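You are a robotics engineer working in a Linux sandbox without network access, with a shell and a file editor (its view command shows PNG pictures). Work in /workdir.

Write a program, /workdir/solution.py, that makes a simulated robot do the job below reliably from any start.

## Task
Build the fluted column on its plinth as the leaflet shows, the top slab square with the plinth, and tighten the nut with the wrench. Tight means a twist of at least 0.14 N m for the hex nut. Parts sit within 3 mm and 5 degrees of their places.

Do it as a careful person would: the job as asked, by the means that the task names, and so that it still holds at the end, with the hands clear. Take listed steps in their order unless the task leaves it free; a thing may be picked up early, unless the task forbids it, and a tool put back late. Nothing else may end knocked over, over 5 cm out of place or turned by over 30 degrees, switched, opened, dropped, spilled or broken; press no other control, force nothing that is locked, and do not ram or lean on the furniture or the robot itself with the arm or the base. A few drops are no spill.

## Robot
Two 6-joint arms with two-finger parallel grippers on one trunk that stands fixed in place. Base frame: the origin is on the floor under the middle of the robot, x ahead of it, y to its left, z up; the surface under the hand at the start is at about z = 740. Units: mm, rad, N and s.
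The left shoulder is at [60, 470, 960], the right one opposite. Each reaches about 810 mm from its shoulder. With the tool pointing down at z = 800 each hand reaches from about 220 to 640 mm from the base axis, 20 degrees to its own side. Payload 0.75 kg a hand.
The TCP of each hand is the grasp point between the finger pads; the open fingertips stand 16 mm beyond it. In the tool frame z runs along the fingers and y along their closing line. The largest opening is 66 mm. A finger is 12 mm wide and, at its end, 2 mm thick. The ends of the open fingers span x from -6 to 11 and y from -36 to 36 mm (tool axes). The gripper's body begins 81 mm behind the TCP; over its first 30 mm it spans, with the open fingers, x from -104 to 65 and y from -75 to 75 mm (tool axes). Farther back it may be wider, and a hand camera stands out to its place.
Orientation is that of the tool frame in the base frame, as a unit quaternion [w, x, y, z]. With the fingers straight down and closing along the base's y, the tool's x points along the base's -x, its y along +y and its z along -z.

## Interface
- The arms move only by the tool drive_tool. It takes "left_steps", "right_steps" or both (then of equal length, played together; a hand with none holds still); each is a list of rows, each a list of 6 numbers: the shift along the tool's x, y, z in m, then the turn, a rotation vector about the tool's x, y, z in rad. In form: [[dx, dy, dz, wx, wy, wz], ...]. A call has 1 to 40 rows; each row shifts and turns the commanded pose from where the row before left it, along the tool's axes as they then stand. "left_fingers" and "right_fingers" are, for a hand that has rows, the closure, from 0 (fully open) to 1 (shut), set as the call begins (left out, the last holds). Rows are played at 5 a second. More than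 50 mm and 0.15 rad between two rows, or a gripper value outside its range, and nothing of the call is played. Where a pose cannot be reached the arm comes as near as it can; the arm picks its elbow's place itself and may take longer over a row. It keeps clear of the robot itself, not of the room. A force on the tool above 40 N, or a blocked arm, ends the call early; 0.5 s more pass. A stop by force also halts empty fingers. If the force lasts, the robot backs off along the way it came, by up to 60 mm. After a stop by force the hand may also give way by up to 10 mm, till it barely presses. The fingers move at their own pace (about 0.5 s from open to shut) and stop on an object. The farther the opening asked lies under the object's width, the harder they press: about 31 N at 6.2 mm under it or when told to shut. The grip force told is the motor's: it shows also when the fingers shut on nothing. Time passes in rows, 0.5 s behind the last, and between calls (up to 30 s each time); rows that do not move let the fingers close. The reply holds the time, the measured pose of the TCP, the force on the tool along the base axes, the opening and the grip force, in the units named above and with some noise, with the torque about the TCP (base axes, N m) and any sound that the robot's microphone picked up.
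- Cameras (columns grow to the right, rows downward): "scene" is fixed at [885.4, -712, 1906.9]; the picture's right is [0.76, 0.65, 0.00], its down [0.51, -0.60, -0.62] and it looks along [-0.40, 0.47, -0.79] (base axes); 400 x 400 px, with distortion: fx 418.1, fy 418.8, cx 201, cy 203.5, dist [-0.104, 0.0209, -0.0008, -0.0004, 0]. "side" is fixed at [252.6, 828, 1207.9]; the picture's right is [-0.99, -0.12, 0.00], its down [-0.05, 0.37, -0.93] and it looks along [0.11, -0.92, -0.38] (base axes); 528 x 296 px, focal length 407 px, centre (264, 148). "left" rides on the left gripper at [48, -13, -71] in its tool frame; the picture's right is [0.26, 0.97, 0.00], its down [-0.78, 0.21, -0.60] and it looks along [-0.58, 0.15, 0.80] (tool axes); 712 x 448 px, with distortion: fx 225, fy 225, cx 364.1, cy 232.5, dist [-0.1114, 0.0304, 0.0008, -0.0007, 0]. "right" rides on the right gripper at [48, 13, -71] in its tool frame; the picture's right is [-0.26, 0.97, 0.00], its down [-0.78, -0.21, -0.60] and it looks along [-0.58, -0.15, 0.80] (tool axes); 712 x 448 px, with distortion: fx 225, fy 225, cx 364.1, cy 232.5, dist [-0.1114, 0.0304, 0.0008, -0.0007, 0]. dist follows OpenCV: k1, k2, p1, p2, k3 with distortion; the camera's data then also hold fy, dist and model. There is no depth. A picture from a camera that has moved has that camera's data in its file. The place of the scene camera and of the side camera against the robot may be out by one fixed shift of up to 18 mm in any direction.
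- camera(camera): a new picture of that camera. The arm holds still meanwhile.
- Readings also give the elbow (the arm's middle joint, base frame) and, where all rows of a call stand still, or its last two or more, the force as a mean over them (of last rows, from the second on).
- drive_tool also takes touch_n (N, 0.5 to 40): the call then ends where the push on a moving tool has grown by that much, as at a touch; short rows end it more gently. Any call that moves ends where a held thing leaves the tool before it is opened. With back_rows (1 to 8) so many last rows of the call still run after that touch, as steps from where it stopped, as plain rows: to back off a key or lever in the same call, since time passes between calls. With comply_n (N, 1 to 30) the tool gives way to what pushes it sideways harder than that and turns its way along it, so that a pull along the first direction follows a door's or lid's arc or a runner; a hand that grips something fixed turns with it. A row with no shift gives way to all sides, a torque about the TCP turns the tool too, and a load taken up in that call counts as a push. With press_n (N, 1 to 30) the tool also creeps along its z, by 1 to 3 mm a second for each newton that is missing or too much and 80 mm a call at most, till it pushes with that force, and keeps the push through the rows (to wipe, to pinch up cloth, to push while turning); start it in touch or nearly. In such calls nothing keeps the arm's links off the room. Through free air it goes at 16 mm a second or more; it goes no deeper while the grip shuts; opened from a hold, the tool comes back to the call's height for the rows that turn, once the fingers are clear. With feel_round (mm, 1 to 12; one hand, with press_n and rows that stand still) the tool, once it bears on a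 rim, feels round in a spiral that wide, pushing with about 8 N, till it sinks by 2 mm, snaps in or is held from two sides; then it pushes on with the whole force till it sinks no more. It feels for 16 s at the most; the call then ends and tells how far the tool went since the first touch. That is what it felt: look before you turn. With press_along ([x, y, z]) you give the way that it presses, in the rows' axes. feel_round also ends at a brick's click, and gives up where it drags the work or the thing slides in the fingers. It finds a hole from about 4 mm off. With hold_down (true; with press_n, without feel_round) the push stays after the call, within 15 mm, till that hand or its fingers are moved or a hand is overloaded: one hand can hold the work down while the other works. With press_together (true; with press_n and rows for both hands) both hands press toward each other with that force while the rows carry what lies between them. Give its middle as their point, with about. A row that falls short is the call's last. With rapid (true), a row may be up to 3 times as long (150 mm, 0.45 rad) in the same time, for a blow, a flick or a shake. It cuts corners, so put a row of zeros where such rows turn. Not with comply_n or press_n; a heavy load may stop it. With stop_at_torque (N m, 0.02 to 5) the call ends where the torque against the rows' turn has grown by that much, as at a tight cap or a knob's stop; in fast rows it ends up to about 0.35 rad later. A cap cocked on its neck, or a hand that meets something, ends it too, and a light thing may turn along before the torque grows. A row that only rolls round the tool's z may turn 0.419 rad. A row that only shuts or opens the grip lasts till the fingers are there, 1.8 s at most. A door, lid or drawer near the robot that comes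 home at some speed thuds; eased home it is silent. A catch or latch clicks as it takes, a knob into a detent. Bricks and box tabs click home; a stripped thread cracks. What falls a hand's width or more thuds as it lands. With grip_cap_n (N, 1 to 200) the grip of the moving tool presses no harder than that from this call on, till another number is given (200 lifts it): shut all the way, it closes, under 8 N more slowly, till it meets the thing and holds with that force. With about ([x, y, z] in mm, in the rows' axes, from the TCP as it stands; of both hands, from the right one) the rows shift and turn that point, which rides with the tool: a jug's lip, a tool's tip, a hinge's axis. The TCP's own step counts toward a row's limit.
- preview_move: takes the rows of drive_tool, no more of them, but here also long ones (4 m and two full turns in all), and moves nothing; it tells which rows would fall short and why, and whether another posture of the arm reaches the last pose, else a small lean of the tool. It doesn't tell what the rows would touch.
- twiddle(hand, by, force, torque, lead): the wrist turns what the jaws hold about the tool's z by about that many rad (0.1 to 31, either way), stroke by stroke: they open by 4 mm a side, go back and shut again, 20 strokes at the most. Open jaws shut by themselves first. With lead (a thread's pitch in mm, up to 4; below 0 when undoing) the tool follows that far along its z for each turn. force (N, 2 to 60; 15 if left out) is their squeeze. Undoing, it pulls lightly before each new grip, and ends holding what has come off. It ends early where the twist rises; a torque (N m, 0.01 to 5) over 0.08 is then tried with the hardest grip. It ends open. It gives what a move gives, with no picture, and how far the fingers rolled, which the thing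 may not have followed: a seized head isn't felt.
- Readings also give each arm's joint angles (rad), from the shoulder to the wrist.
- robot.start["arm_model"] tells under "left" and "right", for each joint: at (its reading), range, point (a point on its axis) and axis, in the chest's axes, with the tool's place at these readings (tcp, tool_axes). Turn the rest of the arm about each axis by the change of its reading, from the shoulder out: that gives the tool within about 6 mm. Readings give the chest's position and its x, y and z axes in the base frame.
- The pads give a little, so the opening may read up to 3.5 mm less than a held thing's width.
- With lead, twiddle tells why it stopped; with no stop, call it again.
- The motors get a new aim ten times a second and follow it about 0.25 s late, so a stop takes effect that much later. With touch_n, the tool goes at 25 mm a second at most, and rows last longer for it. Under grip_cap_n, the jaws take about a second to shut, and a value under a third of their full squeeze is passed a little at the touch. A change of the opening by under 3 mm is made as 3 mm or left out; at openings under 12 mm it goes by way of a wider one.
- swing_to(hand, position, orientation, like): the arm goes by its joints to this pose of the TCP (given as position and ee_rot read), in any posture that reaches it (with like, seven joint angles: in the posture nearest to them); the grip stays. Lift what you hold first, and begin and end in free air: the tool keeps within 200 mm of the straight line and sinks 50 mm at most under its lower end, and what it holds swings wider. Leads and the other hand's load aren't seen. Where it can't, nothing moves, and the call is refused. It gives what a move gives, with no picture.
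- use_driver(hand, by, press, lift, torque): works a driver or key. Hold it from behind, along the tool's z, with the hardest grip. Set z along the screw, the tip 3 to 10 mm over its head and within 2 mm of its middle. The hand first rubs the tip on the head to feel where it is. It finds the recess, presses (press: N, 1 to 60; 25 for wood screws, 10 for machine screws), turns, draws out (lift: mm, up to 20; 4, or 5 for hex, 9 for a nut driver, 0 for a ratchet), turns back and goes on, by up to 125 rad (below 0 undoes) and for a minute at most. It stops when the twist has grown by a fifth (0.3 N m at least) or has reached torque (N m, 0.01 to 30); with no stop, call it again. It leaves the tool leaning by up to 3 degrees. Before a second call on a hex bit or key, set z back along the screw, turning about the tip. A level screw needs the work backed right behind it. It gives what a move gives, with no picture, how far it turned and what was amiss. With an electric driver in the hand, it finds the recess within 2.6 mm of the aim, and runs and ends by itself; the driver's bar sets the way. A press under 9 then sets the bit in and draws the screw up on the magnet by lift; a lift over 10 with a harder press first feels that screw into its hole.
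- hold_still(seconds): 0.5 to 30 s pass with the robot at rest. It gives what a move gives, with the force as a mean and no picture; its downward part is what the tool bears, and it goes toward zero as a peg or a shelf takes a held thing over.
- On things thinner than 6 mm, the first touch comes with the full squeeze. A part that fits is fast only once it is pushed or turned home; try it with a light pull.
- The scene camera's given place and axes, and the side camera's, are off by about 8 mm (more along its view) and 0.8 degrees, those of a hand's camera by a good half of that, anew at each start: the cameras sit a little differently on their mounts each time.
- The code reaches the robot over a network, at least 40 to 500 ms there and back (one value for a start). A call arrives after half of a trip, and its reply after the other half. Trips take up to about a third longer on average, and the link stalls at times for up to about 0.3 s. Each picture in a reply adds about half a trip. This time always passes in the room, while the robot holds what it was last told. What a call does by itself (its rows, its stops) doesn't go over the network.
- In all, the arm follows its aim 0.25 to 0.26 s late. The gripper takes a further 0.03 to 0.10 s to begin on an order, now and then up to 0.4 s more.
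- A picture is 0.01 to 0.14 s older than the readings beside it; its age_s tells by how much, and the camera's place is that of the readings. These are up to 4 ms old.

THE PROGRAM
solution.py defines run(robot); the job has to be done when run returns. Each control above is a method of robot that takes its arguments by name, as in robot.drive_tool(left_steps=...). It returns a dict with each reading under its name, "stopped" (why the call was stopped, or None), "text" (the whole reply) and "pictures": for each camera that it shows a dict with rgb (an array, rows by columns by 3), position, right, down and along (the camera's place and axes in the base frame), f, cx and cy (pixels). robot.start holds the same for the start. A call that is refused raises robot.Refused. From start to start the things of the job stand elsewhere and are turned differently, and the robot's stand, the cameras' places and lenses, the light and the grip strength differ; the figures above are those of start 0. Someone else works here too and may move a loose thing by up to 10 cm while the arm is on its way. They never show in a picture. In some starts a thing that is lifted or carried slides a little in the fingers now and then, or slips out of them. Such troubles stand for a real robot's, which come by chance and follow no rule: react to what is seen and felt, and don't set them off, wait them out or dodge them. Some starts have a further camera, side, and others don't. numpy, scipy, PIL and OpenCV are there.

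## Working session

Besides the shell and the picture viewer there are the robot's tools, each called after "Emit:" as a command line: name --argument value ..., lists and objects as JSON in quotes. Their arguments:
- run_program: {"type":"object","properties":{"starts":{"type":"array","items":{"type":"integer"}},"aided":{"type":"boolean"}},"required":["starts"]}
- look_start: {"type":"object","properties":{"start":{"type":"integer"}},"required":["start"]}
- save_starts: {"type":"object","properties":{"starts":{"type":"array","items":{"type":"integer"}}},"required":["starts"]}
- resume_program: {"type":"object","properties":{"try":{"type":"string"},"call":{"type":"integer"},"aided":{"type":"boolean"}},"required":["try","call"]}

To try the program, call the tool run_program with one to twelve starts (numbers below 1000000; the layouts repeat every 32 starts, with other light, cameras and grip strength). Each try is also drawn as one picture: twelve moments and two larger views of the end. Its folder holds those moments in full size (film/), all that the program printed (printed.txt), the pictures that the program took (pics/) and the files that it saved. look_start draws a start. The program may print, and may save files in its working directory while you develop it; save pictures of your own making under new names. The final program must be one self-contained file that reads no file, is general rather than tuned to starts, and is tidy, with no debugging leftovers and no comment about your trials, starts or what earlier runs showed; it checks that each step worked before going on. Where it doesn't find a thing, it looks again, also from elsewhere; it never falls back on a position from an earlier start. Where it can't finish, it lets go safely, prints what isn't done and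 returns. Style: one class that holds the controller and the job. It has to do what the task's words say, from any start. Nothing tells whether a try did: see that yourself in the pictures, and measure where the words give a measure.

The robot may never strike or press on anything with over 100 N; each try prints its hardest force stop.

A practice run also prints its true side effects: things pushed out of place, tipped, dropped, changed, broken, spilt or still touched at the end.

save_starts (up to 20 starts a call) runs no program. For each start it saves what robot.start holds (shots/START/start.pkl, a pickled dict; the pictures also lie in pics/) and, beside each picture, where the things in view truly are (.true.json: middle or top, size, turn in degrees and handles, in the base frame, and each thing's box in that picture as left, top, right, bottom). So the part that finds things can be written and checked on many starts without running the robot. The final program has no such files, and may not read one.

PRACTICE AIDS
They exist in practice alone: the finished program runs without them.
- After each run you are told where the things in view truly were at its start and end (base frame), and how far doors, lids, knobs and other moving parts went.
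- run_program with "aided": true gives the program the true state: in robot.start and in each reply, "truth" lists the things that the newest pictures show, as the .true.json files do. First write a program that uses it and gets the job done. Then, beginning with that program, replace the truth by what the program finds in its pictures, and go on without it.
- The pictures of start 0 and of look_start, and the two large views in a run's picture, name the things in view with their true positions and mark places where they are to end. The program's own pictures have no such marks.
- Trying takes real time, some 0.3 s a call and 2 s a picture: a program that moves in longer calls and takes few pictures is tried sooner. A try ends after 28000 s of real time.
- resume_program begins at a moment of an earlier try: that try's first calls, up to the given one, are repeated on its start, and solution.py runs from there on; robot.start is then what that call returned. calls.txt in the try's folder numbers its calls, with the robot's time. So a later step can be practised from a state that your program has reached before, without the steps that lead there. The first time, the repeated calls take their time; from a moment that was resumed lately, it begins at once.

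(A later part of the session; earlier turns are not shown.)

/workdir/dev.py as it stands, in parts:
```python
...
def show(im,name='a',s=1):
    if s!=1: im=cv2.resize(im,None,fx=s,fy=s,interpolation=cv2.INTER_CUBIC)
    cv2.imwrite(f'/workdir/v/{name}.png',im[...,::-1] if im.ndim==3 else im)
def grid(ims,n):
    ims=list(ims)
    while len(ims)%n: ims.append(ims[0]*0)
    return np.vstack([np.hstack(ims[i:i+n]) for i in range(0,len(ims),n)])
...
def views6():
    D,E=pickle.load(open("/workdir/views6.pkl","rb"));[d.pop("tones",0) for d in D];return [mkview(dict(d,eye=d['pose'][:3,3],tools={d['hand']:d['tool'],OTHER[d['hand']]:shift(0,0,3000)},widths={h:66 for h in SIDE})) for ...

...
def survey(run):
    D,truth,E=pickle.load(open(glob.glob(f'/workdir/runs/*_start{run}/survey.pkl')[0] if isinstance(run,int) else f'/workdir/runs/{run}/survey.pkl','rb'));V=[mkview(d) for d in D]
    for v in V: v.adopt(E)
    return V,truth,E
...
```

```bash
cd /workdir && cat src/30_parts.py src/50_ctrl.py
```

```text
# ---------------------------------------------------------------- the parts

@functools.lru_cache(maxsize=None)
def hand_mesh(width):
    return make_mesh(*[loft(finger_sections(width, side)) for side in (-1, 1)], block(-24, 24, -75, 75, -110, -75),
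                     block(-35, 35, -35, 35, -220, -110))


def placed(part, pose):
    return apply(pose, part[0]), part[1]


def bulge(reach, radius):
    return [(reach - radius * (1 - np.cos(a)), radius * (1 + np.sin(a))) for a in np.linspace(-np.pi / 2, np.pi / 2, 9)]


STAVE_LENGTH, COLLAR, STAVE_HALF = 162.0, 125.3, 6.3
SHAFT_OUTLINE = np.array([(0, 11.4), (0, -11.4), (9.7, -15.6), (11.3, -10.6), (12.3, -5.3), (12.6, 0), (12.3, 5.3),
                          (11.3, 10.6), (9.7, 15.6)]) - [STAVE_HALF, 0]
TENON_OUTLINE = np.array([(0, 11.4), (0, -11.4), (7, -14.4), (8.45, -9.8), (9.35, -4.9), (9.65, 0), (9.35, 4.9),
                          (8.45, 9.8), (7, 14.4)]) - [STAVE_HALF, 0]
PLINTH_TOP, STEP_TOP, BOSS_TOP, ROD_TOP, SLOT_RADIUS = 22.0, 26.0, 46.0, 209.5, 35.3
NUT_HEIGHT, NUT_HALF, HEAD_HEIGHT = 6.5, 6.5, 5.8
HANDLE = rot_z(deg(166.2)) @ shift(y=2.9)
BOARD, BOARD_TOP, RAIL_TOP, PEG = shift(-155, 22.5), 5.0, 17.0, shift(-130, -45)


def spanner_mesh():
    """The origin is where the nut sits in the open jaw, whose mouth faces along x."""
    outer = [(8.8, 7.5), (7.2, 10.5), (2.9, 13.1), (-3.3, 13.9), (-9.5, 12.2), (-15, 5.8), (-16.5, -3), (-12.5, -10.8),
             (-6.3, -14.8), (0.4, -14.7), (5.8, -11.9), (9.4, -7.6)]
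    inner = [(9, 6.6), (6, 6.6), (2, 6.6), (-2, 6.6), (-4.8, 6.6), (-7.9, 2.8), (-7.9, -2.8), (-5.2, -6.6), (-3, -6.6),
             (1, -6.6), (6, -6.6), (9.4, -6.6)]
    head = loft([[(*i, 0), (*i, HEAD_HEIGHT), (*o, HEAD_HEIGHT), (*o, 0)] for i, o in zip(inner, outer)])
    handle = loft([[(x, -w, 2.2), (x, w, 2.2), (x, w, 4.6), (x, -w, 4.6)] for x, w in ((15, 9), (33, 6.9), (142, 5.6))])
    eye = turned([(6.7, 1), (10.2, 1), (10.2, 7.4), (6.7, 7.4)], count=20)
    return make_mesh(head, placed(handle, HANDLE), placed(eye, HANDLE @ shift(151.8)))


def plinth_mesh():
    corner = 1 / np.cos(np.pi / 8)
    boss = turned([(28.4 * corner, STEP_TOP), (28.4 * corner, 41), (26.2 * corner, BOSS_TOP - 0.6)], False, 8, np.pi / 8)
    rod = turned([(3.7, BOSS_TOP), (3.7, 192.9), (4, 193), (4, ROD_TOP - 1), (3, ROD_TOP)], False, 16)
    strips = [placed(block(60.5, 74.7, -52, 52, 0, 14), rot_z(k * np.pi / 2)) for k in range(4)]
    return make_mesh(block(-60.2, 60.2, -60.2, 60.2, 0, PLINTH_TOP), turned([(41.2, PLINTH_TOP), (41.2, STEP_TOP)], False),
                     boss, rod, *strips)


def grasp(point, closing, lean, flip, width, cost=0.0, down=(0, 0, -1)):
    """A hold with the fingertips' lowest corner level with this point, the tool leaning about the closing line."""
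    tool = frame(point, down, np.multiply(closing, flip)) @ shift(z=-TIP_HALF * abs(np.sin(lean))) @ rot_y(lean) @ shift(*-TIP)
    return Record(tool=tool, width=width, lean=lean, cost=cost + 0.6 * lean ** 2)


def grasps(point, closing, width, steepest, step=10, cost=0.0, down=(0, 0, -1)):
    return [grasp(point, closing, deg(lean), flip, width, cost, down)
            for lean in np.arange(-steepest, steepest + 1, step) for flip in (-1, 1)]


def wall_grasps(inner, outer, level, count):
    return [hold for x, y in circle(1.0, count)
            for hold in grasps((x * (inner + outer) / 2, y * (inner + outer) / 2, level), (x, y, 0), outer - inner, 50)]


def ring_kind(name, mesh, inner, outer, height, holds, rounding=None, turns=0):
    rim = circle((inner + outer) / 2, 20)
    balls = np.c_[at_height(rim, height / 2), np.full(20, np.hypot(outer - inner, height) / 2)]
    body = solid(shift(z=height / 2), (outer, outer, height / 2), outer if rounding is None else rounding, outer - inner)
    return Record(name=name, mesh=mesh, solids=[body], balls=balls, grasps=holds, height=height, turns=turns,
                  inner=inner, outer=outer)


# turns: how many times a part looks the same in one turn about its z; 0 for round ones.
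BASE_RING = ring_kind("base ring", make_mesh(turned([(42.3, 0), *bulge(57.8, 7.7), (49.2, 15.5), (49.2, 19.6), (42.3, 19.6)])),
                      42.3, 57.8, 20.0, wall_grasps(42.3, 57.8, 5.5, 16))
NECK_RING = ring_kind("neck ring", make_mesh(turned([(39.4, 0), *bulge(49.4, 4.7), (39.4, 9.4)])),
                      39.4, 49.4, 10.0, wall_grasps(39.4, 49.4, 3.5, 16))
FLARED_RING = ring_kind("flared ring", make_mesh(turned([(39.3, 0), (45.5, 0), (55, 13.5), (55, 15.8), (39.3, 15.8)])),
                        39.3, 55.0, 16.0, wall_grasps(39.3, 55, 10, 16))
SLAB = ring_kind("top slab", make_mesh(pierced(circle(57.2 * np.sqrt(2), 4, -np.pi / 4), 39.3, 14, 12)),
                 39.3, 57.2, 14.0, wall_grasps(39.3, 57.2, 7, 4), rounding=0.0, turns=4)
SLAB.balls = np.vstack([SLAB.balls, np.c_[circle(66, 4, np.pi / 4), [7] * 4, [16] * 4]])
STAVE = Record(
    name="stave", height=STAVE_LENGTH, turns=1,
    mesh=make_mesh(loft([at_height(SHAFT_OUTLINE, 0), at_height(SHAFT_OUTLINE, COLLAR),
                         at_height(TENON_OUTLINE, COLLAR + 0.2), at_height(TENON_OUTLINE, STAVE_LENGTH)])),
    solids=[solid(shift(z=COLLAR / 2), (STAVE_HALF, 14.8, COLLAR / 2), 3), solid(shift(-1.5, 0, 143.6), (4.8, 12.8, 18.4), 1)],
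    balls=np.array([(0, y, z, 9) for y in (-7, 7) for z in np.linspace(8, 154, 8)], float),
    grasps=grasps((-1.5, 0, 150), (1, 0, 0), 9.6, 80) + grasps((0.7, 0, 142), (0, 1, 0), 28.8, 90, cost=1.5))
STRAP = Record(
    name="strap", height=5.0, turns=2, mesh=make_mesh(pierced([(52, -14), (52, 14), (-52, 14), (-52, -14)], 4.3, 4.8, 4)),
    solids=[solid(shift(z=2.5), (52, 14, 2.5))],
    balls=np.array([(x, y, 2.5, 7.5) for x in np.linspace(-45, 45, 6) for y in (-7, 7)]),
    grasps=grasps((0, 0, 0.6), (0, 1, 0), 28.0, 50))
NUT = Record(
    name="nut", height=NUT_HEIGHT, turns=6, solids=[solid(shift(z=3.2), (7, 7, 3.2), 7)], balls=np.array([(0, 0, 3.2, 7.0)]),
    mesh=make_mesh(pierced(circle(NUT_HALF / np.cos(np.pi / 6), 6, -np.pi / 6), 4, NUT_HEIGHT - 0.2, 4)),
    grasps=[hold for x, y in circle(1.0, 6)[:3] for hold in grasps((0, 0, 1.0), (x, y, 0), 2 * NUT_HALF, 50)])
SPANNER = Record(
    name="spanner", height=HEAD_HEIGHT, turns=1, mesh=spanner_mesh(),
    solids=[solid(shift(-3.5, 0, 3), (13.5, 14.5, 3), 13), solid(HANDLE @ shift(88, 0, 3.5), (74, 7, 3))],
    balls=np.c_[apply(HANDLE, [(x, 0, 3.5) for x in np.linspace(0, 152, 9)]), [15, 10, 8, 8, 8, 8, 8, 8, 11]],
    grasps=grasps(apply(HANDLE, (72, 0, -1.5)), HANDLE[:3, 1], 12.5, 50))
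PLINTH = Record(
    name="plinth", turns=4, mesh=plinth_mesh(),
    solids=[solid(shift(z=7), (75, 75, 7), 25), solid(shift(z=PLINTH_TOP / 2), (60, 60, PLINTH_TOP / 2)),
            solid(shift(z=BOSS_TOP / 2), (28.4, 28.4, BOSS_TOP / 2), 22), solid(shift(z=ROD_TOP / 2), (4, 4, ROD_TOP / 2), 4)])
HOLDERS = [solid(BOARD, (45, 92.5, BOARD_TOP)), solid(PEG, (4.7, 4.7, 18.5), 4.7), solid(PEG, (2.2, 2.2, 23), 2.2),
           solid(shift(-155, 10), (42.5, 5, RAIL_TOP)), solid(shift(-155, 90), (42.5, 5, RAIL_TOP))]
FURNITURE = [solid(shift(450, 0, TABLE - 50), (900, 1100, 50)), solid(shift(-50, 0, 790), (245, 700, 48))]


# ---------------------------------------------------------------- the controller and the job

class Trouble(Exception):
    """A step that did not work out."""


class Part:
    """A thing of the job: where it is, or how it sits in a hand; fitted is its place in the column, once it is there."""

    def __init__(self, kind, pose):
        self.kind, self.pose, self.in_hand, self.fitted = kind, pose, None, None


STILL = [0.0] * 6
SMALLEST_STEP = deg([0.10, 0.06, 0.14, 0.3, 0.25, 0.3])
LANDING_SPREAD = deg([0.06, 0.04, 0.08, 0.18, 0.15, 0.15])
# Poses of the left hand, mirrored for the right: x, y, z, the way it leans, how far, and its roll (degrees).
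PARK = (300, 400, 1100, -15, 15, 0)
SURVEY = [(260, 570, 1050, -75, 35, 75), (460, 520, 1110, 120, 0, 135), (370, 440, 1070, 90, 15, -180),
          (520, 80, 1080, -90, 50, 0), (260, 160, 1080, -15, 55, 180), (250, 70, 1060, -15, 5, 15),
          (620, 220, 1070, -45, 30, 180), (580, 480, 1080, -60, 30, -135), (550, 480, 1080, -75, 65, 180),
          (390, 350, 1110, -30, 40, 180)]
UNSEEN = [solid(shift(450, 0, 850), (900, 1100, 110)), solid(shift(800, 0, 850), (230, 1100, 165))]


def posture(hand, x, y, z, way, lean, roll):
    s = SIDE[hand]
    return inverse(hand, shift(x, y * s, z) @ rot_z(deg(way) * s) @ rot_y(-deg(lean)) @ rot_z(deg(roll) * s) @ DOWN)


def rows_between(poses):
    return [(pose_twist(inv(A) @ B) / [1000, 1000, 1000, 1, 1, 1]).tolist() for A, B in zip(poses, poses[1:])]


class ColumnBuilder:
    """Moves the two arms, looks through their cameras and builds the column."""

    def __init__(self, robot):
        self.robot = robot
        self.reply = robot.start
        self.rng = np.random.default_rng(0)
        self.errors = {hand: np.zeros(12) for hand in SIDE}
        self.command = {hand: self.read_joints(hand) for hand in SIDE}
        self.adrift = {hand: True for hand in SIDE}
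        self.lag = {hand: np.zeros((2, 6)) for hand in SIDE}
        self.rising = {hand: np.zeros(6, bool) for hand in SIDE}
        self.held = {hand: None for hand in SIDE}
        self.parts, self.fixtures = [], UNSEEN

    # ------------------------------------------------------------ readings

    def read_joints(self, hand):
        """The motors' angles, from the joint readings and the finer reading of the tool's pose."""
        q = np.delete(np.array(self.reply[hand + "_joint angles"], float), 2)
        w, x, y, z = self.reply[hand + "_ee_rot"]
        T = forward(hand, q)
        miss = np.r_[self.reply[hand + "_position"] - T[:3, 3],
                     (Rotation.from_quat([x, y, z, w]) * Rotation.from_matrix(T[:3, :3].T)).as_rotvec()]
        weight = np.array([10, 10, 10, 1500, 1500, 1500.0])
        J = jacobian(hand, q) * weight[:, None]
        return q + np.linalg.solve(J.T @ J + 1200.0 ** 2 * np.eye(6), J.T @ (miss * weight))

    def joints(self, hand):
        return self.read_joints(hand) + self.errors[hand][:6]

    def tool(self, hand):
        return forward(hand, self.joints(hand))

    def width(self, hand):
        return float(self.reply[hand + "_width"])

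    # ------------------------------------------------------------ motion

    def rest_error(self, hand, q, rising):
        """Where a joint comes to rest against its command, after rising or falling to q."""
        lever = 0.42 * np.sin(q[1] + 0.196) + 0.3 * np.sin(q[1] + q[2])
        down = deg([0.12, 3.7 * lever - 0.25, 0.4, 0.25, 0.35, 0.28]) + self.lag[hand][0]
        up = deg([-0.14, 1.7 * lever - 1.5, -0.4, -0.2, -0.15, -0.3]) + self.lag[hand][1]
        return np.where(rising, up, down)

    def rows_through(self, hand, commands):
        """Rows of drive_tool from the present command through these commands, split where they are too long."""
        rows, last = [], self.command[hand]
        for q in commands:
            length, angle = gap(forward(hand, last), forward(hand, q))
            count = int(max(length / 46, angle / 0.14, np.abs(q - last).max() / 0.3)) + 1
            poses = [forward(hand, last + (q - last) * k / count) for k in range(count + 1)]
            rows += rows_between(poses)
            last = q
        return rows

    def play(self, hand, commands, rest=0, **options):
        """Plays commanded joint angles; False if the arm was stopped or fell short."""
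        rows = self.rows_through(hand, commands) + [STILL] * rest
        for first in range(0, len(rows), 40):
            self.reply = self.robot.drive_tool(**{hand + "_steps": rows[first:first + 40]}, **options)
            if self.reply["stopped"] or any("out of reach" in key for key in self.reply):
                self.command[hand], self.adrift[hand] = self.read_joints(hand), True
                return False
        if len(commands):
            self.command[hand] = commands[-1]
        return True

    def commands_for(self, hand, path):
        """Commands under which the joints, with their friction, pass through these true angles."""
        commands, last, command = [], self.joints(hand), self.command[hand]
        rising, moved = self.rising[hand].copy(), np.zeros(6, bool)
        for q in path:
            going = np.abs(q - last) > np.where(moved & (rising == (q > last)), 1e-9, SMALLEST_STEP / 2)
            rising, moved, last = np.where(going, q > last, rising), moved | going, np.where(going, q, last)
            command = np.where(going, q - self.errors[hand][:6] - self.rest_error(hand, q, rising), command)
            commands.append(np.clip(command, JOINT_LOW + 0.01, JOINT_HIGH - 0.01))
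        return commands, rising, moved

    def track(self, hand, path, rest=0, learn=True, **options):
        """Moves through true joint angles, one a row, and learns how far the joints lag."""
        commands, rising, moved = self.commands_for(hand, path)
        self.rising[hand] = rising
        if not self.play(hand, commands, rest, **options):
            return False
        if learn:
            miss = np.clip(self.joints(hand) - path[-1], -deg(0.8), deg(0.8))
            self.lag[hand][rising.astype(int), np.arange(6)] += 0.7 * miss * moved
        return True

    def timed(self, hand, waypoints, room):
        """Joint angles a row apart along the waypoints: slow at each corner and where room is scarce."""
        path = []
        for a, b in zip(waypoints, waypoints[1:]):
            shares = np.linspace(0, 1, int(np.abs(b - a) @ JOINT_LEVERS / 8) + 3)
            Q = a + (b - a) * shares[:, None]
            points = body_points(hand, Q, room.balls)[0]
            stride = np.linalg.norm(np.diff(points, axis=0), axis=2).max(1)
            along = np.cumsum(stride) - stride / 2
            R = batch_frames(hand, Q)[2]
            angle = np.linalg.norm(np.diff(R, axis=0), axis=(1, 2)) / np.sqrt(2)
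            speed = np.minimum(np.clip(room.clearance(Q)[1:] * 1.1, 12, 44), 5 + 3.2 * np.sqrt(np.minimum(along, stride.sum() - along)))
            clock = np.r_[0, np.cumsum(np.maximum(stride / speed, angle / 0.13) + 1e-6)]
            path += [a + (b - a) * share for share in np.interp(np.linspace(0, clock[-1], int(clock[-1]) + 2)[1:], clock, shares)]
        return path

    def standing(self, without=()):
        """The solids of everything that stands or lies about."""
        return FURNITURE + self.fixtures + [s for part in self.parts if part not in without and part not in self.held.values()
                                            for s in moved(part.kind.solids, part.pose)]

    def room(self, hand):
        other, balls = OTHER[hand], hand_balls(hand, self.width(hand))
        solids = self.standing() + arm_solids(other, self.joints(other), self.width(other))
        load, other_load = self.held[hand], self.held[other]
        if load:
            balls = np.vstack([balls, np.c_[apply(load.in_hand, load.kind.balls[:, :3]), load.kind.balls[:, 3]]])
        if other_load:
            solids += moved(other_load.kind.solids, self.tool(other) @ other_load.in_hand)
        return Room(hand, balls, solids)

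    def allowed(self, hand, path):
        """Whether the robot itself would follow these true joint angles."""
        picks = path[::-(-len(path) // 38)] + path[-1:]
        poses = [forward(hand, q) for q in [self.command[hand]] + self.commands_for(hand, picks)[0]]
        return "every row is in reach" in self.robot.preview_move(**{hand + "_steps": rows_between(poses)})

    def travel(self, hand, goal, rest=2):
        """Goes to these true joint angles by a way that is clear of everything known."""
        for margin in 28, 36, 18, 10:
            if self.adrift[hand]:
                self.anchor(hand)
            room = self.room(hand)
            waypoints = room.path(self.joints(hand), goal, self.rng, margin)
            path = self.timed(hand, waypoints, room) if waypoints else None
            if path and self.allowed(hand, path):
                if self.track(hand, path, rest):
                    return
                raise Trouble(f"the {hand} arm was stopped on its way: {self.reply['stopped']}")
        raise Trouble(f"the {hand} arm found no way")

    def park(self, hand):
        if np.abs(self.joints(hand) - posture(hand, *PARK)).max() > 0.1:
            self.travel(hand, posture(hand, *PARK), rest=0)

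    def slide(self, hand, *poses, speed=8.0, rest=0, **options):
        """Moves the tool straight from pose to pose, speed mm a row; False if it was stopped on the way."""
        way = [self.tool(hand)]
        for T in poses:
            length, angle = gap(way[-1], T)
            count = int(max(length / speed, angle / (0.012 * speed))) + 1
            shares = np.linspace(0, 1, count + 1)[1:]
            if count > 2:
                shares = np.r_[shares[:-1], 1 - 0.35 / count, 1]
            way += [between(way[-1], T, share) for share in shares]
        path = inverse(hand, np.array(way))
        if np.isnan(path).any() or np.abs(np.diff(path, axis=0)).max() > 1.5:
            raise Trouble(f"the {hand} arm cannot reach that far")
        return self.track(hand, list(path[1:]), rest, **options)

    def settle(self, hand, T, point=(0, 0, 0), within=0.6, lean=deg(0.8), tries=8, upright=1.0):
        """Nudges single joints until a point on the tool is within so many mm of its place under pose T."""
        weight = np.r_[np.array([1, 1, upright]) / within, [0.5 / lean] * 3]
        for attempt in range(tries + 1):
            q = self.joints(hand)
            now = forward(hand, q)
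            miss = np.r_[apply(T, point) - apply(now, point), Rotation.from_matrix(T[:3, :3] @ now[:3, :3].T).as_rotvec()]
            off = np.linalg.norm(miss[:3] * weight[:3])
            if (off < 1 and np.linalg.norm(miss[3:]) < lean) or attempt == tries:
                return off * within
            J = jacobian(hand, q)
            J[:3] += np.cross(J[3:].T, now[:3, :3] @ np.array(point, float)).T
            J, miss = J * weight[:, None], miss * weight
            choices = []
            for chosen in map(np.array, itertools.product([False, True], repeat=6)):
                if chosen.any():
                    part = J[:, chosen]
                    step = np.zeros(6)
                    step[chosen] = np.linalg.solve(part.T @ part + 1000 * np.eye(chosen.sum()), part.T @ miss)
                    step = np.where(chosen, np.sign(step) * np.maximum(np.abs(step), SMALLEST_STEP), 0)
                    choices.append((((miss - J @ step) ** 2).sum() + ((J * LANDING_SPREAD * chosen) ** 2).sum(), step))
            self.track(hand, [q + min(choices, key=lambda choice: choice[0])[1]], rest=1)

    def fingers(self, hand, width, rest=1, **options):
        """Opens or shuts the fingers to this width; 0 grips."""
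        self.play(hand, [], rest, **{hand + "_fingers": float(np.clip(1 - width / OPEN, 0, 1))}, **options)

    def anchor(self, hand):
        """Swings to where the arm already is, which makes its command known exactly."""
        q = self.read_joints(hand)
        q = q - self.rest_error(hand, q, np.zeros(6, bool))
        T = forward(hand, q)
        x, y, z, w = Rotation.from_matrix(T[:3, :3]).as_quat()
        self.reply = self.robot.swing_to(hand=hand, position=T[:3, 3].tolist(), orientation=[w, x, y, z],
                                         like=np.insert(q, 2, 0.0).tolist())
        self.command[hand], self.adrift[hand] = q, False

    # ------------------------------------------------------------ looking

    def picture(self, hand):
        shot = self.robot.camera(camera=hand)["pictures"][hand]
        return View(hand, shot, {h: self.read_joints(h) for h in SIDE}, {h: self.width(h) for h in SIDE}, self.errors)

    def tour(self, stops):
        """Pictures of the whole table from above, by each hand in turn."""
        views = []
        for hand in SIDE:
            self.park(OTHER[hand])
            for stop in stops:
                try:
                    self.travel(hand, posture(hand, *stop))
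                except Trouble:
                    continue
                views.append(self.picture(hand))
            self.park(hand)
        return views

    def calibrate(self):
        for hand in SIDE:
            q, rise = self.joints(hand), np.clip(1090 - self.tool(hand)[2, 3], 10, 150) / 520
            self.track(hand, list(np.linspace(q, q + np.array([0, -1.4, 0.9, 0, 0.2, 0]) * rise, 8)[1:]), learn=False)
        views = self.tour(SURVEY)
        self.errors, agreeing = calibrate_arms(views)
        if agreeing < 300:
            raise Trouble("the pictures do not tell how the arms stand")
        for view in views:
            view.adopt(self.errors)
        return views

    def vantage(self, hand, point, distance, elevation=(20, 60), way=None, keep_off=(), unlike=()):
        """Joint angles from which this hand's camera sees the point well; None if there are none.

        way: the favoured direction from the point to the camera; unlike: eyes whose directions add little."""
        count, s = 1500, SIDE[hand]
        axes = turns(2, self.rng.uniform(0, 2 * np.pi, count)) @ turns(1, deg(90 + self.rng.uniform(*elevation, count)))
        sight = axes[:, :, 2]
        eyes = point - sight * distance * self.rng.uniform(0.9, 1.6, (count, 1))
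        poses = np.tile(np.eye(4), (count, 1, 1))
        poses[:, :3, :3] = (axes @ turns(2, self.rng.uniform(-np.pi, np.pi, count)) @ turns(1, deg(17.0) * np.ones(count))
                            @ turns(0, self.rng.uniform(-0.3, 0.3, count) + 0.08 * s))
        poses[:, :3, 3] = eyes - poses[:, :3, :3] @ MOUNT[hand][:3, 3]
        Q = inverse(hand, poses)
        spare = ease(Q)
        cost = (np.where(spare > 0.08, 0.1 / (np.abs(spare) + 0.01), np.inf) + 1.5 * np.linalg.norm(eyes - point, axis=1) / distance
                + np.nan_to_num(np.abs(Q - self.joints(hand))) @ JOINT_LEVERS / 1500)
        if way is not None:
            cost += 1.5 * (sight @ unit(way))
        for eye in unlike:
            cost += 3 * np.maximum(sight @ unit(point - eye), 0) ** 4
        best = np.argsort(cost)[:250]
        best = best[np.isfinite(cost[best])]
        if not len(best):
            return None
        room = self.room(hand)
        room.solids += list(keep_off)
        lines = point - sight[best, None] * np.linspace(24, distance * 0.8, 16)[:, None]
        cost = (cost[best] + np.where(room.clearance(Q[best], 31) > 30, 0, np.inf)
                + 3 * (clearances(lines, 0.0, room.solids, 5).min(1) < 3))
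        return Q[best[cost.argmin()]] if np.isfinite(cost.min()) else None

    def look_at(self, hand, point, distance, **wishes):
        """Takes this hand to a vantage and a picture from there; None if it finds none."""
        for attempt in range(3):
            q = self.vantage(hand, np.array(point, float), distance * 1.25 ** attempt, **wishes)
            if q is not None:
                try:
                    self.travel(hand, q)
                    return self.picture(hand)
                except Trouble:
                    pass
        return None

    def blockers(self, without=()):
        return [(part.kind.mesh, part.pose) for part in self.parts if part not in without and part not in self.held.values()]
```

```bash
cd /workdir && cat dev.py devlog.py build.py wd.py x8.py t14.py; cat shots/0/pics/000_scene.true.json 2>/dev/null | head -c 5000; ls shots/0 shots/0/pics runs
```

```text
import os
os.environ['OPENBLAS_NUM_THREADS']='1'
import glob,pickle,sys,time,json
import build;open('/workdir/v/_all.py','w').write(build.source());exec(compile(build.source(),'/workdir/v/_all.py','exec'))
np.set_printoptions(precision=2,suppress=True,linewidth=170)
def show(im,name='a',s=1):
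    if s!=1: im=cv2.resize(im,None,fx=s,fy=s,interpolation=cv2.INTER_CUBIC)
    cv2.imwrite(f'/workdir/v/{name}.png',im[...,::-1] if im.ndim==3 else im)
def grid(ims,n):
    ims=list(ims)
    while len(ims)%n: ims.append(ims[0]*0)
    return np.vstack([np.hstack(ims[i:i+n]) for i in range(0,len(ims),n)])
def mkview(d):
    v=View.__new__(View);v.__dict__.update(d);return v
def views6():
    D,E=pickle.load(open("/workdir/views6.pkl","rb"));[d.pop("tones",0) for d in D];return [mkview(dict(d,eye=d['pose'][:3,3],tools={d['hand']:d['tool'],OTHER[d['hand']]:shift(0,0,3000)},widths={h:66 for h in SIDE})) for d in D],E

def overlay(v,items,s=3,centre=None,r=None):
    """items: list of (mesh,pose)"""
    im=cv2.resize(v.rgb,None,fx=s,fy=s,interpolation=cv2.INTER_CUBIC)
    for m,T in items:
        e=visible_edges(v,m,T,2.5)
        for u in v.project(apply(T,e.points)): cv2.circle(im,tuple(((u+.5)*s-.5).round().astype(int)),1,(0,0,255),-1)
    if centre is None: return im
    u=np.clip(v.project(np.array(centre,float)),r,[712-r,448-r]).astype(int)
    return im[(u[1]-r)*s:(u[1]+r)*s,(u[0]-r)*s:(u[0]+r)*s]
def fit_shape(make,P,views,fixed=(),reaches=(6,4,3,2,2),blockers=()):
    """make(**P)->(mesh,pose); fits the dict P"""
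    P=dict(P);keys=[k for k in P if k not in fixed];P0=dict(P)
    for reach in reaches:
        m,T=make(**P);var=[make(**dict(P,**{k:P[k]+0.05})) for k in keys];A=[];pl=[];we=[]
        for v in views:
            e=visible_edges(v,m,T,3,blockers)
            if not len(e.points): continue
            pt=lambda m,T:v.project(apply(T,m.points[m.edges[e.edge,0]]*(1-e.share[:,None])+m.points[m.edges[e.edge,1]]*e.share[:,None]))
            A.append(np.array([((pt(*x)-e.pixels)*e.across).sum(1)/0.05 for x in var]).T);a,b=edge_candidates(v,e,reach);pl.append(a);we.append(b)
        A=np.vstack(A);pl=np.vstack(pl);we=np.vstack(we);st=np.zeros(len(keys));d0=np.array([P[k]-P0[k] for k in keys])
        for w in np.geomspace(reach*.55,0.7,7):
            mi,c,sc=nearest_edges(pl,we,A@st,w);Wt=A.T*c/(2*w*w+1);N=Wt@A+np.eye(len(keys))/4;st+=np.linalg.solve(N,Wt@mi-(d0+st)/4)
        for k,x in zip(keys,st): P[k]+=x
    sd=np.sqrt(np.diag(np.linalg.inv(N)))
    print('score %.2f'%sc.mean(),' '.join('%s=%.2f(%.1f)'%(k,P[k],s) for k,s in zip(keys,sd)));return P
def survey(run):
    D,truth,E=pickle.load(open(glob.glob(f'/workdir/runs/*_start{run}/survey.pkl')[0] if isinstance(run,int) else f'/workdir/runs/{run}/survey.pkl','rb'));V=[mkview(d) for d in D]
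    for v in V: v.adopt(E)
    return V,truth,E
SURV=[0,4,51,63,38,39,45,52]

import pickle,time,traceback
np.set_printoptions(precision=2,suppress=True,linewidth=170)
class Counted:
    def __init__(s,robot,n=0): s._r=robot;s.n=n;s.start=robot.start;s.Refused=robot.Refused;s.truth=robot.start.get('truth');s.t=robot.start.get('t',0)
    def __getattr__(s,k):
        f=getattr(s._r,k)
        def g(**a):
            s.n+=1;o=f(**a);s.t=o.get('t',s.t)
            if o.get('stopped') or any('out of reach' in k or 'fall short' in k for k in o): print('   !! call',s.n,k,o.get('stopped'),[k_+': '+str(o[k_])[:150] for k_ in o if 'reach' in k_ or 'short' in k_])
            for k_ in o:
                if 'sound' in k_ or 'heard' in k_: print('   ~~ call',s.n,k_,o[k_])
            if 'truth' in o: s.truth=o['truth']
            return o
        return g
def pack(views): return [{k:x for k,x in v.__dict__.items() if k not in('tones','clear')} for v in views]
import glob,sys
def source(): return ''.join(open(f).read() for f in sorted(glob.glob('/workdir/src/[1-9]*.py')))
if __name__=='__main__':
    # build.py final | build.py devmain.py [limit]
    if sys.argv[1]=='final': s=source()
    else: s='WD_LIMIT=%s\n'%(sys.argv[2] if len(sys.argv)>2 else 1500)+"import os\nos.environ['OPENBLAS_NUM_THREADS']='1'\n"+open('wd.py').read()+source()+open('devlog.py').read()+open(sys.argv[1]).read()
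    compile(s,'solution.py','exec');open('solution.py','w').write(s);print(len(s.splitlines()),'lines')
import threading as _th, os as _os, sys as _sys, time as _tm, faulthandler as _fh
def _watch(limit=WD_LIMIT):
    _tm.sleep(limit); print('WATCHDOG', flush=True); _fh.dump_traceback(_sys.__stderr__); _os._exit(3)
_th.Thread(target=_watch, daemon=True).start()
def run(robot):
    r=Counted(robot);b=ColumnBuilder(r)
    try:
        ca=calibrate_arms
        def spy(v):
            pickle.dump((pack(v),robot.start['truth']),open('survey.pkl','wb'));t=time.process_time();o=ca(v);print('views',len(v),'inliers',o[1],'cpu',time.process_time()-t);return o
        globals()['calibrate_arms']=spy
        V=b.calibrate();print(r.n,r.t,time.process_time())
        pickle.dump((pack(V),robot.start['truth'],b.errors),open('survey.pkl','wb'))
    except Exception: traceback.print_exc()
from dev import *
KIND={'fluted stave':STAVE,'base ring':BASE_RING,'thin neck ring':NECK_RING,'flared ring':FLARED_RING,'square top slab':SLAB,'steel strap':STRAP,'hex nut':NUT,'spanner':SPANNER,'column plinth':PLINTH}
for n in (0,4,45):
    V,truth,E=survey(n);t0=time.process_time();print(n)
    for t in sorted(truth,key=lambda t:t['name']!='column plinth'):
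        k=KIND.get(t['name'])
        if not k or t['tilt']>3: continue
        T=shift(*t['centre'][:2],t['foot_top_z'][0])@rot_z(deg(t['yaw']))
        if k is PLINTH: T=T@rot_z(np.pi/2);G=np.eye(4)
        if k is SPANNER: T=T@shift(76.5,2,1)@rot_z(deg(13.8))
        f=fit_pose(k.mesh,G@T,V,[4,4,1.5,.003,.003,.1],(6,3,2) if k is PLINTH else (3,2))
        if k is PLINTH: G=f.pose@inv(T);print(pose_twist(inv(T)@f.pose)*[1,1,1,57,57,57])
        o=''
        if k is STAVE: o='flip %.2f'%fit_pose(k.mesh,f.pose@shift(.6)@rot_z(np.pi),V,[4,4,1.5,.003,.003,.1],(3,2)).score
        print('%-12s'%k.name,t['centre'],(inv(G)@f.pose-T)[:3,3],'%.1f'%np.degrees(wrap(heading(inv(G)@f.pose)-heading(T))),'score %.2f'%f.score,f.count,o)
    print(time.process_time()-t0)
{"time_s": 0.0, "things": [{"name": "fluted stave", "centre": [342.0, 331.0, 821.0], "size": [13.0, 32.0, 162.0], "yaw": -73.0, "tilt": 0, "foot_top_z": [740.0, 902.0], "box": [257, 127, 271, 162]}, {"name": "fluted stave", "centre": [689.0, 142.0, 821.0], "size": [13.0, 32.0, 162.0], "yaw": -128.0, "tilt": 0, "foot_top_z": [740.0, 902.0], "box": [312, 206, 329, 243]}, {"name": "fluted stave", "centre": [610.0, 189.0, 821.0], "size": [13.0, 32.0, 162.0], "yaw": -12.0, "tilt": 0, "foot_top_z": [740.0, 902.0], "box": [298, 185, 314, 222]}, {"name": "fluted stave", "centre": [578.0, 0.0, 821.0], "size": [13.0, 32.0, 162.0], "yaw": -69.0, "tilt": 0, "foot_top_z": [740.0, 902.0], "box": [259, 217, 274, 251]}, {"name": "fluted stave", "centre": [394.0, 120.0, 821.0], "size": [13.0, 32.0, 162.0], "yaw": 58.0, "tilt": 0, "foot_top_z": [740.0, 902.0], "box": [237, 165, 245, 203]}, {"name": "fluted stave", "centre": [589.0, 57.0, 821.0], "size": [13.0, 32.0, 162.0], "yaw": -12.0, "tilt": 0, "foot_top_z": [740.0, 902.0], "box": [272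, 207, 286, 242]}, {"name": "fluted stave", "centre": [524.0, 129.0, 821.0], "size": [13.0, 32.0, 162.0], "yaw": 25.0, "tilt": 0, "foot_top_z": [740.0, 902.0], "box": [269, 183, 279, 219]}, {"name": "fluted stave", "centre": [222.0, 185.0, 821.0], "size": [13.0, 32.0, 162.0], "yaw": -141.0, "tilt": 0, "foot_top_z": [740.0, 902.0], "box": [212, 133, 217, 170]}, {"name": "base ring", "centre": [310.0, -182.0, 750.0], "size": [115.0, 115.0, 20.0], "yaw": 168.0, "tilt": 0, "foot_top_z": [740.0, 760.0], "box": [148, 225, 183, 255]}, {"name": "thin neck ring", "centre": [266.0, -355.0, 745.0], "size": [98.0, 98.0, 10.0], "yaw": -161.0, "tilt": 0, "foot_top_z": [740.0, 750.0], "box": [103, 254, 134, 282]}, {"name": "flared ring", "centre": [471.0, -191.0, 748.0], "size": [110.0, 110.0, 16.0], "yaw": -154.0, "tilt": 0, "foot_top_z": [740.0, 756.0], "box": [184, 253, 218, 284]}, {"name": "square top slab", "centre": [460.0, -406.0, 747.0], "size": [114.0, 114.0, 14.0], "yaw": 33.0, "tilt": 0, "foot_top_z": [740.0, 754.0], "box": [128, 295, 174, 337]}, {"name": "steel strap", "centre": [285.0, 40.0, 759.0], "size": [104.0, 28.0, 5.0], "yaw": -90.0, "tilt": 0, "foot_top_z": [757.0, 762.0], "box": [191, 184, 215, 205]}, {"name": "hex nut", "centre": [296.0, -43.0, 748.0], "size": [13.0, 15.0, 6.0], "yaw": -85.0, "tilt": 0, "foot_top_z": [745.0, 751.0]}, {"name": "spanner", "centre": [235.0, 40.0, 759.0], "size": [174.0, 30.0, 9.0], "yaw": -90.0, "tilt": 2, "foot_top_z": [754.0, 764.0], "handles": [[234.0, 39.0, 759.0]], "box": [174, 172, 209, 203]}, {"name": "column plinth", "centre": [415.0, -10.0, 845.0], "size": [120.0, 120.0, 210.0], "yaw": -90.0, "tilt": 0, "foot_top_z": [740.0, 949.0], "box": [198, 184, 248, 246]}]}runs:
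003_start8
004_start0
005_start0
005_start13
005_start32
006_start0
007_start0
008_start0
008_start4
009_start38
009_start39
009_start43
009_start45
009_start49
009_start51
009_start52
009_start63

shots/0:
pics
start.pkl

shots/0/pics:
000_left.json
000_left.png
000_left.true.json
000_right.json
000_right.png
000_right.true.json
000_scene.json
000_scene.png
000_scene.true.json
000_side.json
000_side.png
000_side.true.json
```

View /workdir/start0/pics/000_scene.png

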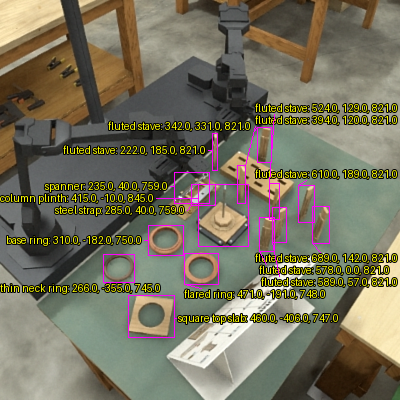

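```bash
cd /workdir && cat > t15.py <<'E'
from dev import *
V,truth,E=survey(0)
show(grid([v.rgb for v in V[:10]],2)[:, :],'a',1)
V6,_=views6()
print([(i,v.__dict__.get('tag')) for i,v in enumerate(V6)])
E
python3 t15.py
```

```text
[(0, 'cal'), (1, 'cal'), (2, 'cal'), (3, 'cal'), (4, 'cal'), (5, 'cal'), (6, 'cal'), (7, 'cal'), (8, 'cal'), (9, 'plinth'), (10, 'plinth'), (11, 'plinth'), (12, 'plinth'), (13, 'plinth'), (14, 'plinth'), (15, 'rod'), (16, 'rod'), (17, 'rod'), (18, 'base'), (19, 'base'), (20, 'base'), (21, 'flare'), (22, 'flare'), (23, 'flare'), (24, 'neck'), (25, 'neck'), (26, 'slab'), (27, 'slab'), (28, 'nut'), (29, 'nut'), (30, 'nut'), (31, 'span'), (32, 'span'), (33, 'span'), (34, 'cal'), (35, 'cal'), (36, 'cal'), (37, 'cal'), (38, 'cal'), (39, 'cal'), (40, 'cal'), (41, 'cal'), (42, 'cal'), (43, 'top'), (44, 'top'), (45, 'top'), (46, 'top'), (47, 'stave'), (48, 'stave'), (49, 'stave'), (50, 'top2'), (51, 'top2'), (52, 'top2'), (53, 'foot'), (54, 'foot'), (55, 'span'), (56, 'grip'), (57, 'grip'), (58, 'grip'), (59, 'grip'), (60, 'grip'), (61, 'grip'), (62, 'grip'), (63, 'grip'), (64, 'grip'), (65, 'grip'), (66, 'grip'), (67, 'grip'), (68, 'fing'), (69, 'fing'), (70, 'fing'), (71, 'fing'), (72, 'fing'), (73, 'fing'), (74, 'fing'), (75, 'fing'), (76, 'fing'), (77, 'fing')]
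```

View /workdir/v/a.png

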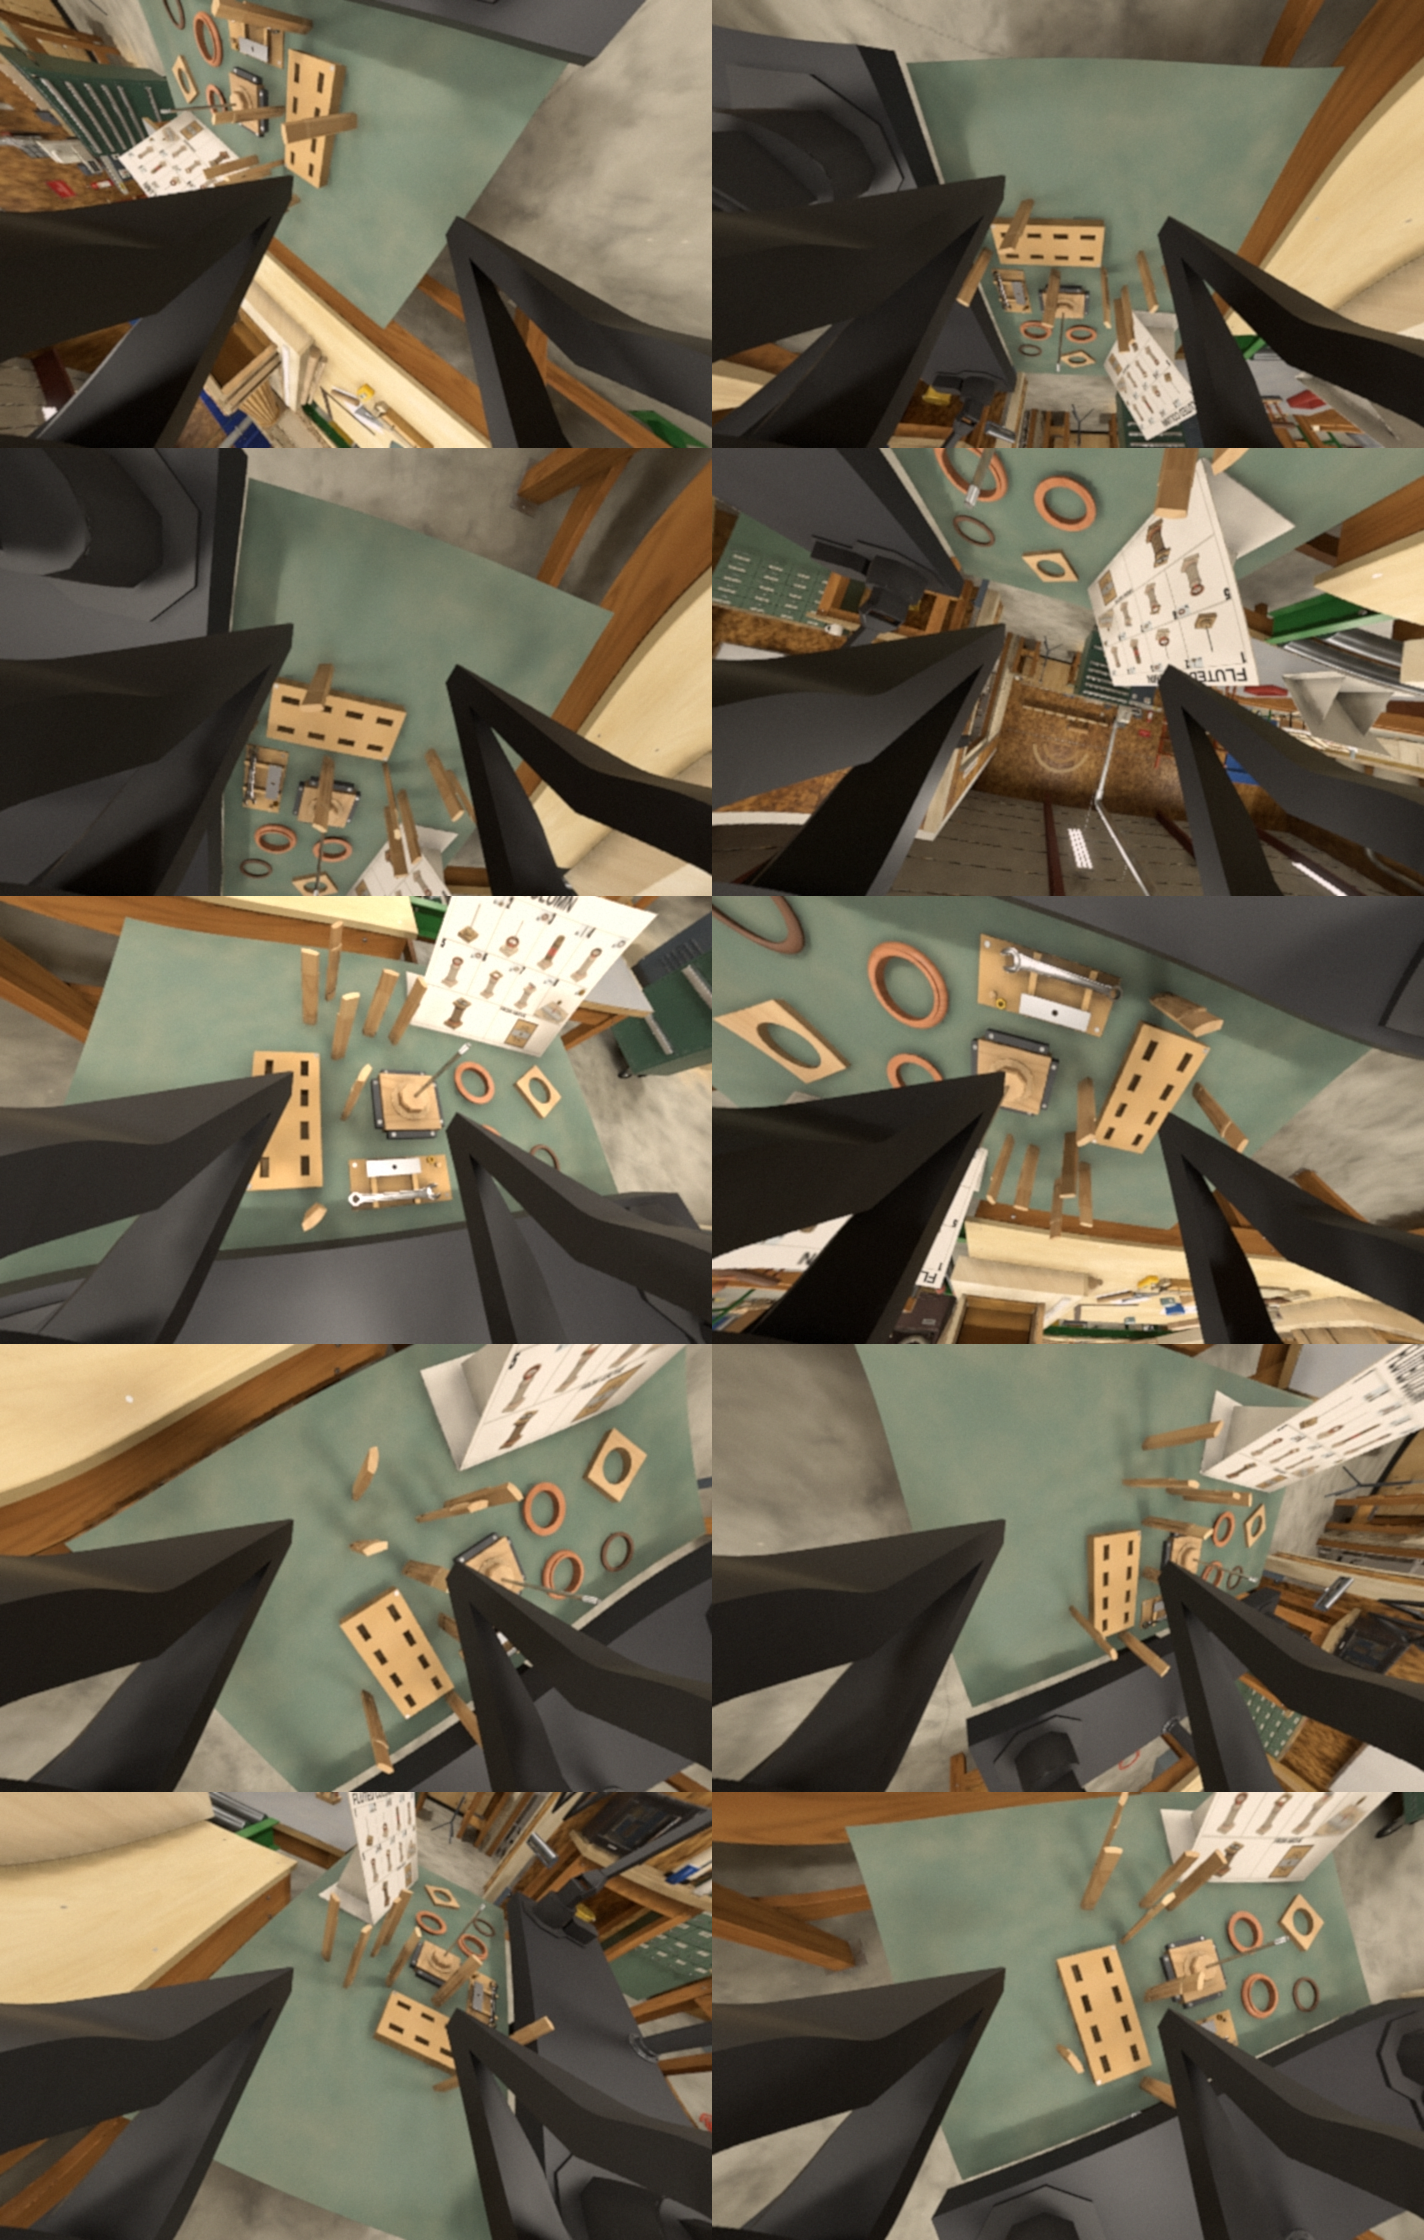

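```bash
cd /workdir && cat > t15.py <<'E'
from dev import *
V6,_=views6()
show(grid([V6[i].rgb[0:300,130:580] for i in (9,12,15,18,21,28,29,31,47)],3),'a',1)
E
python3 t15.py
```

```text
(no output)
```

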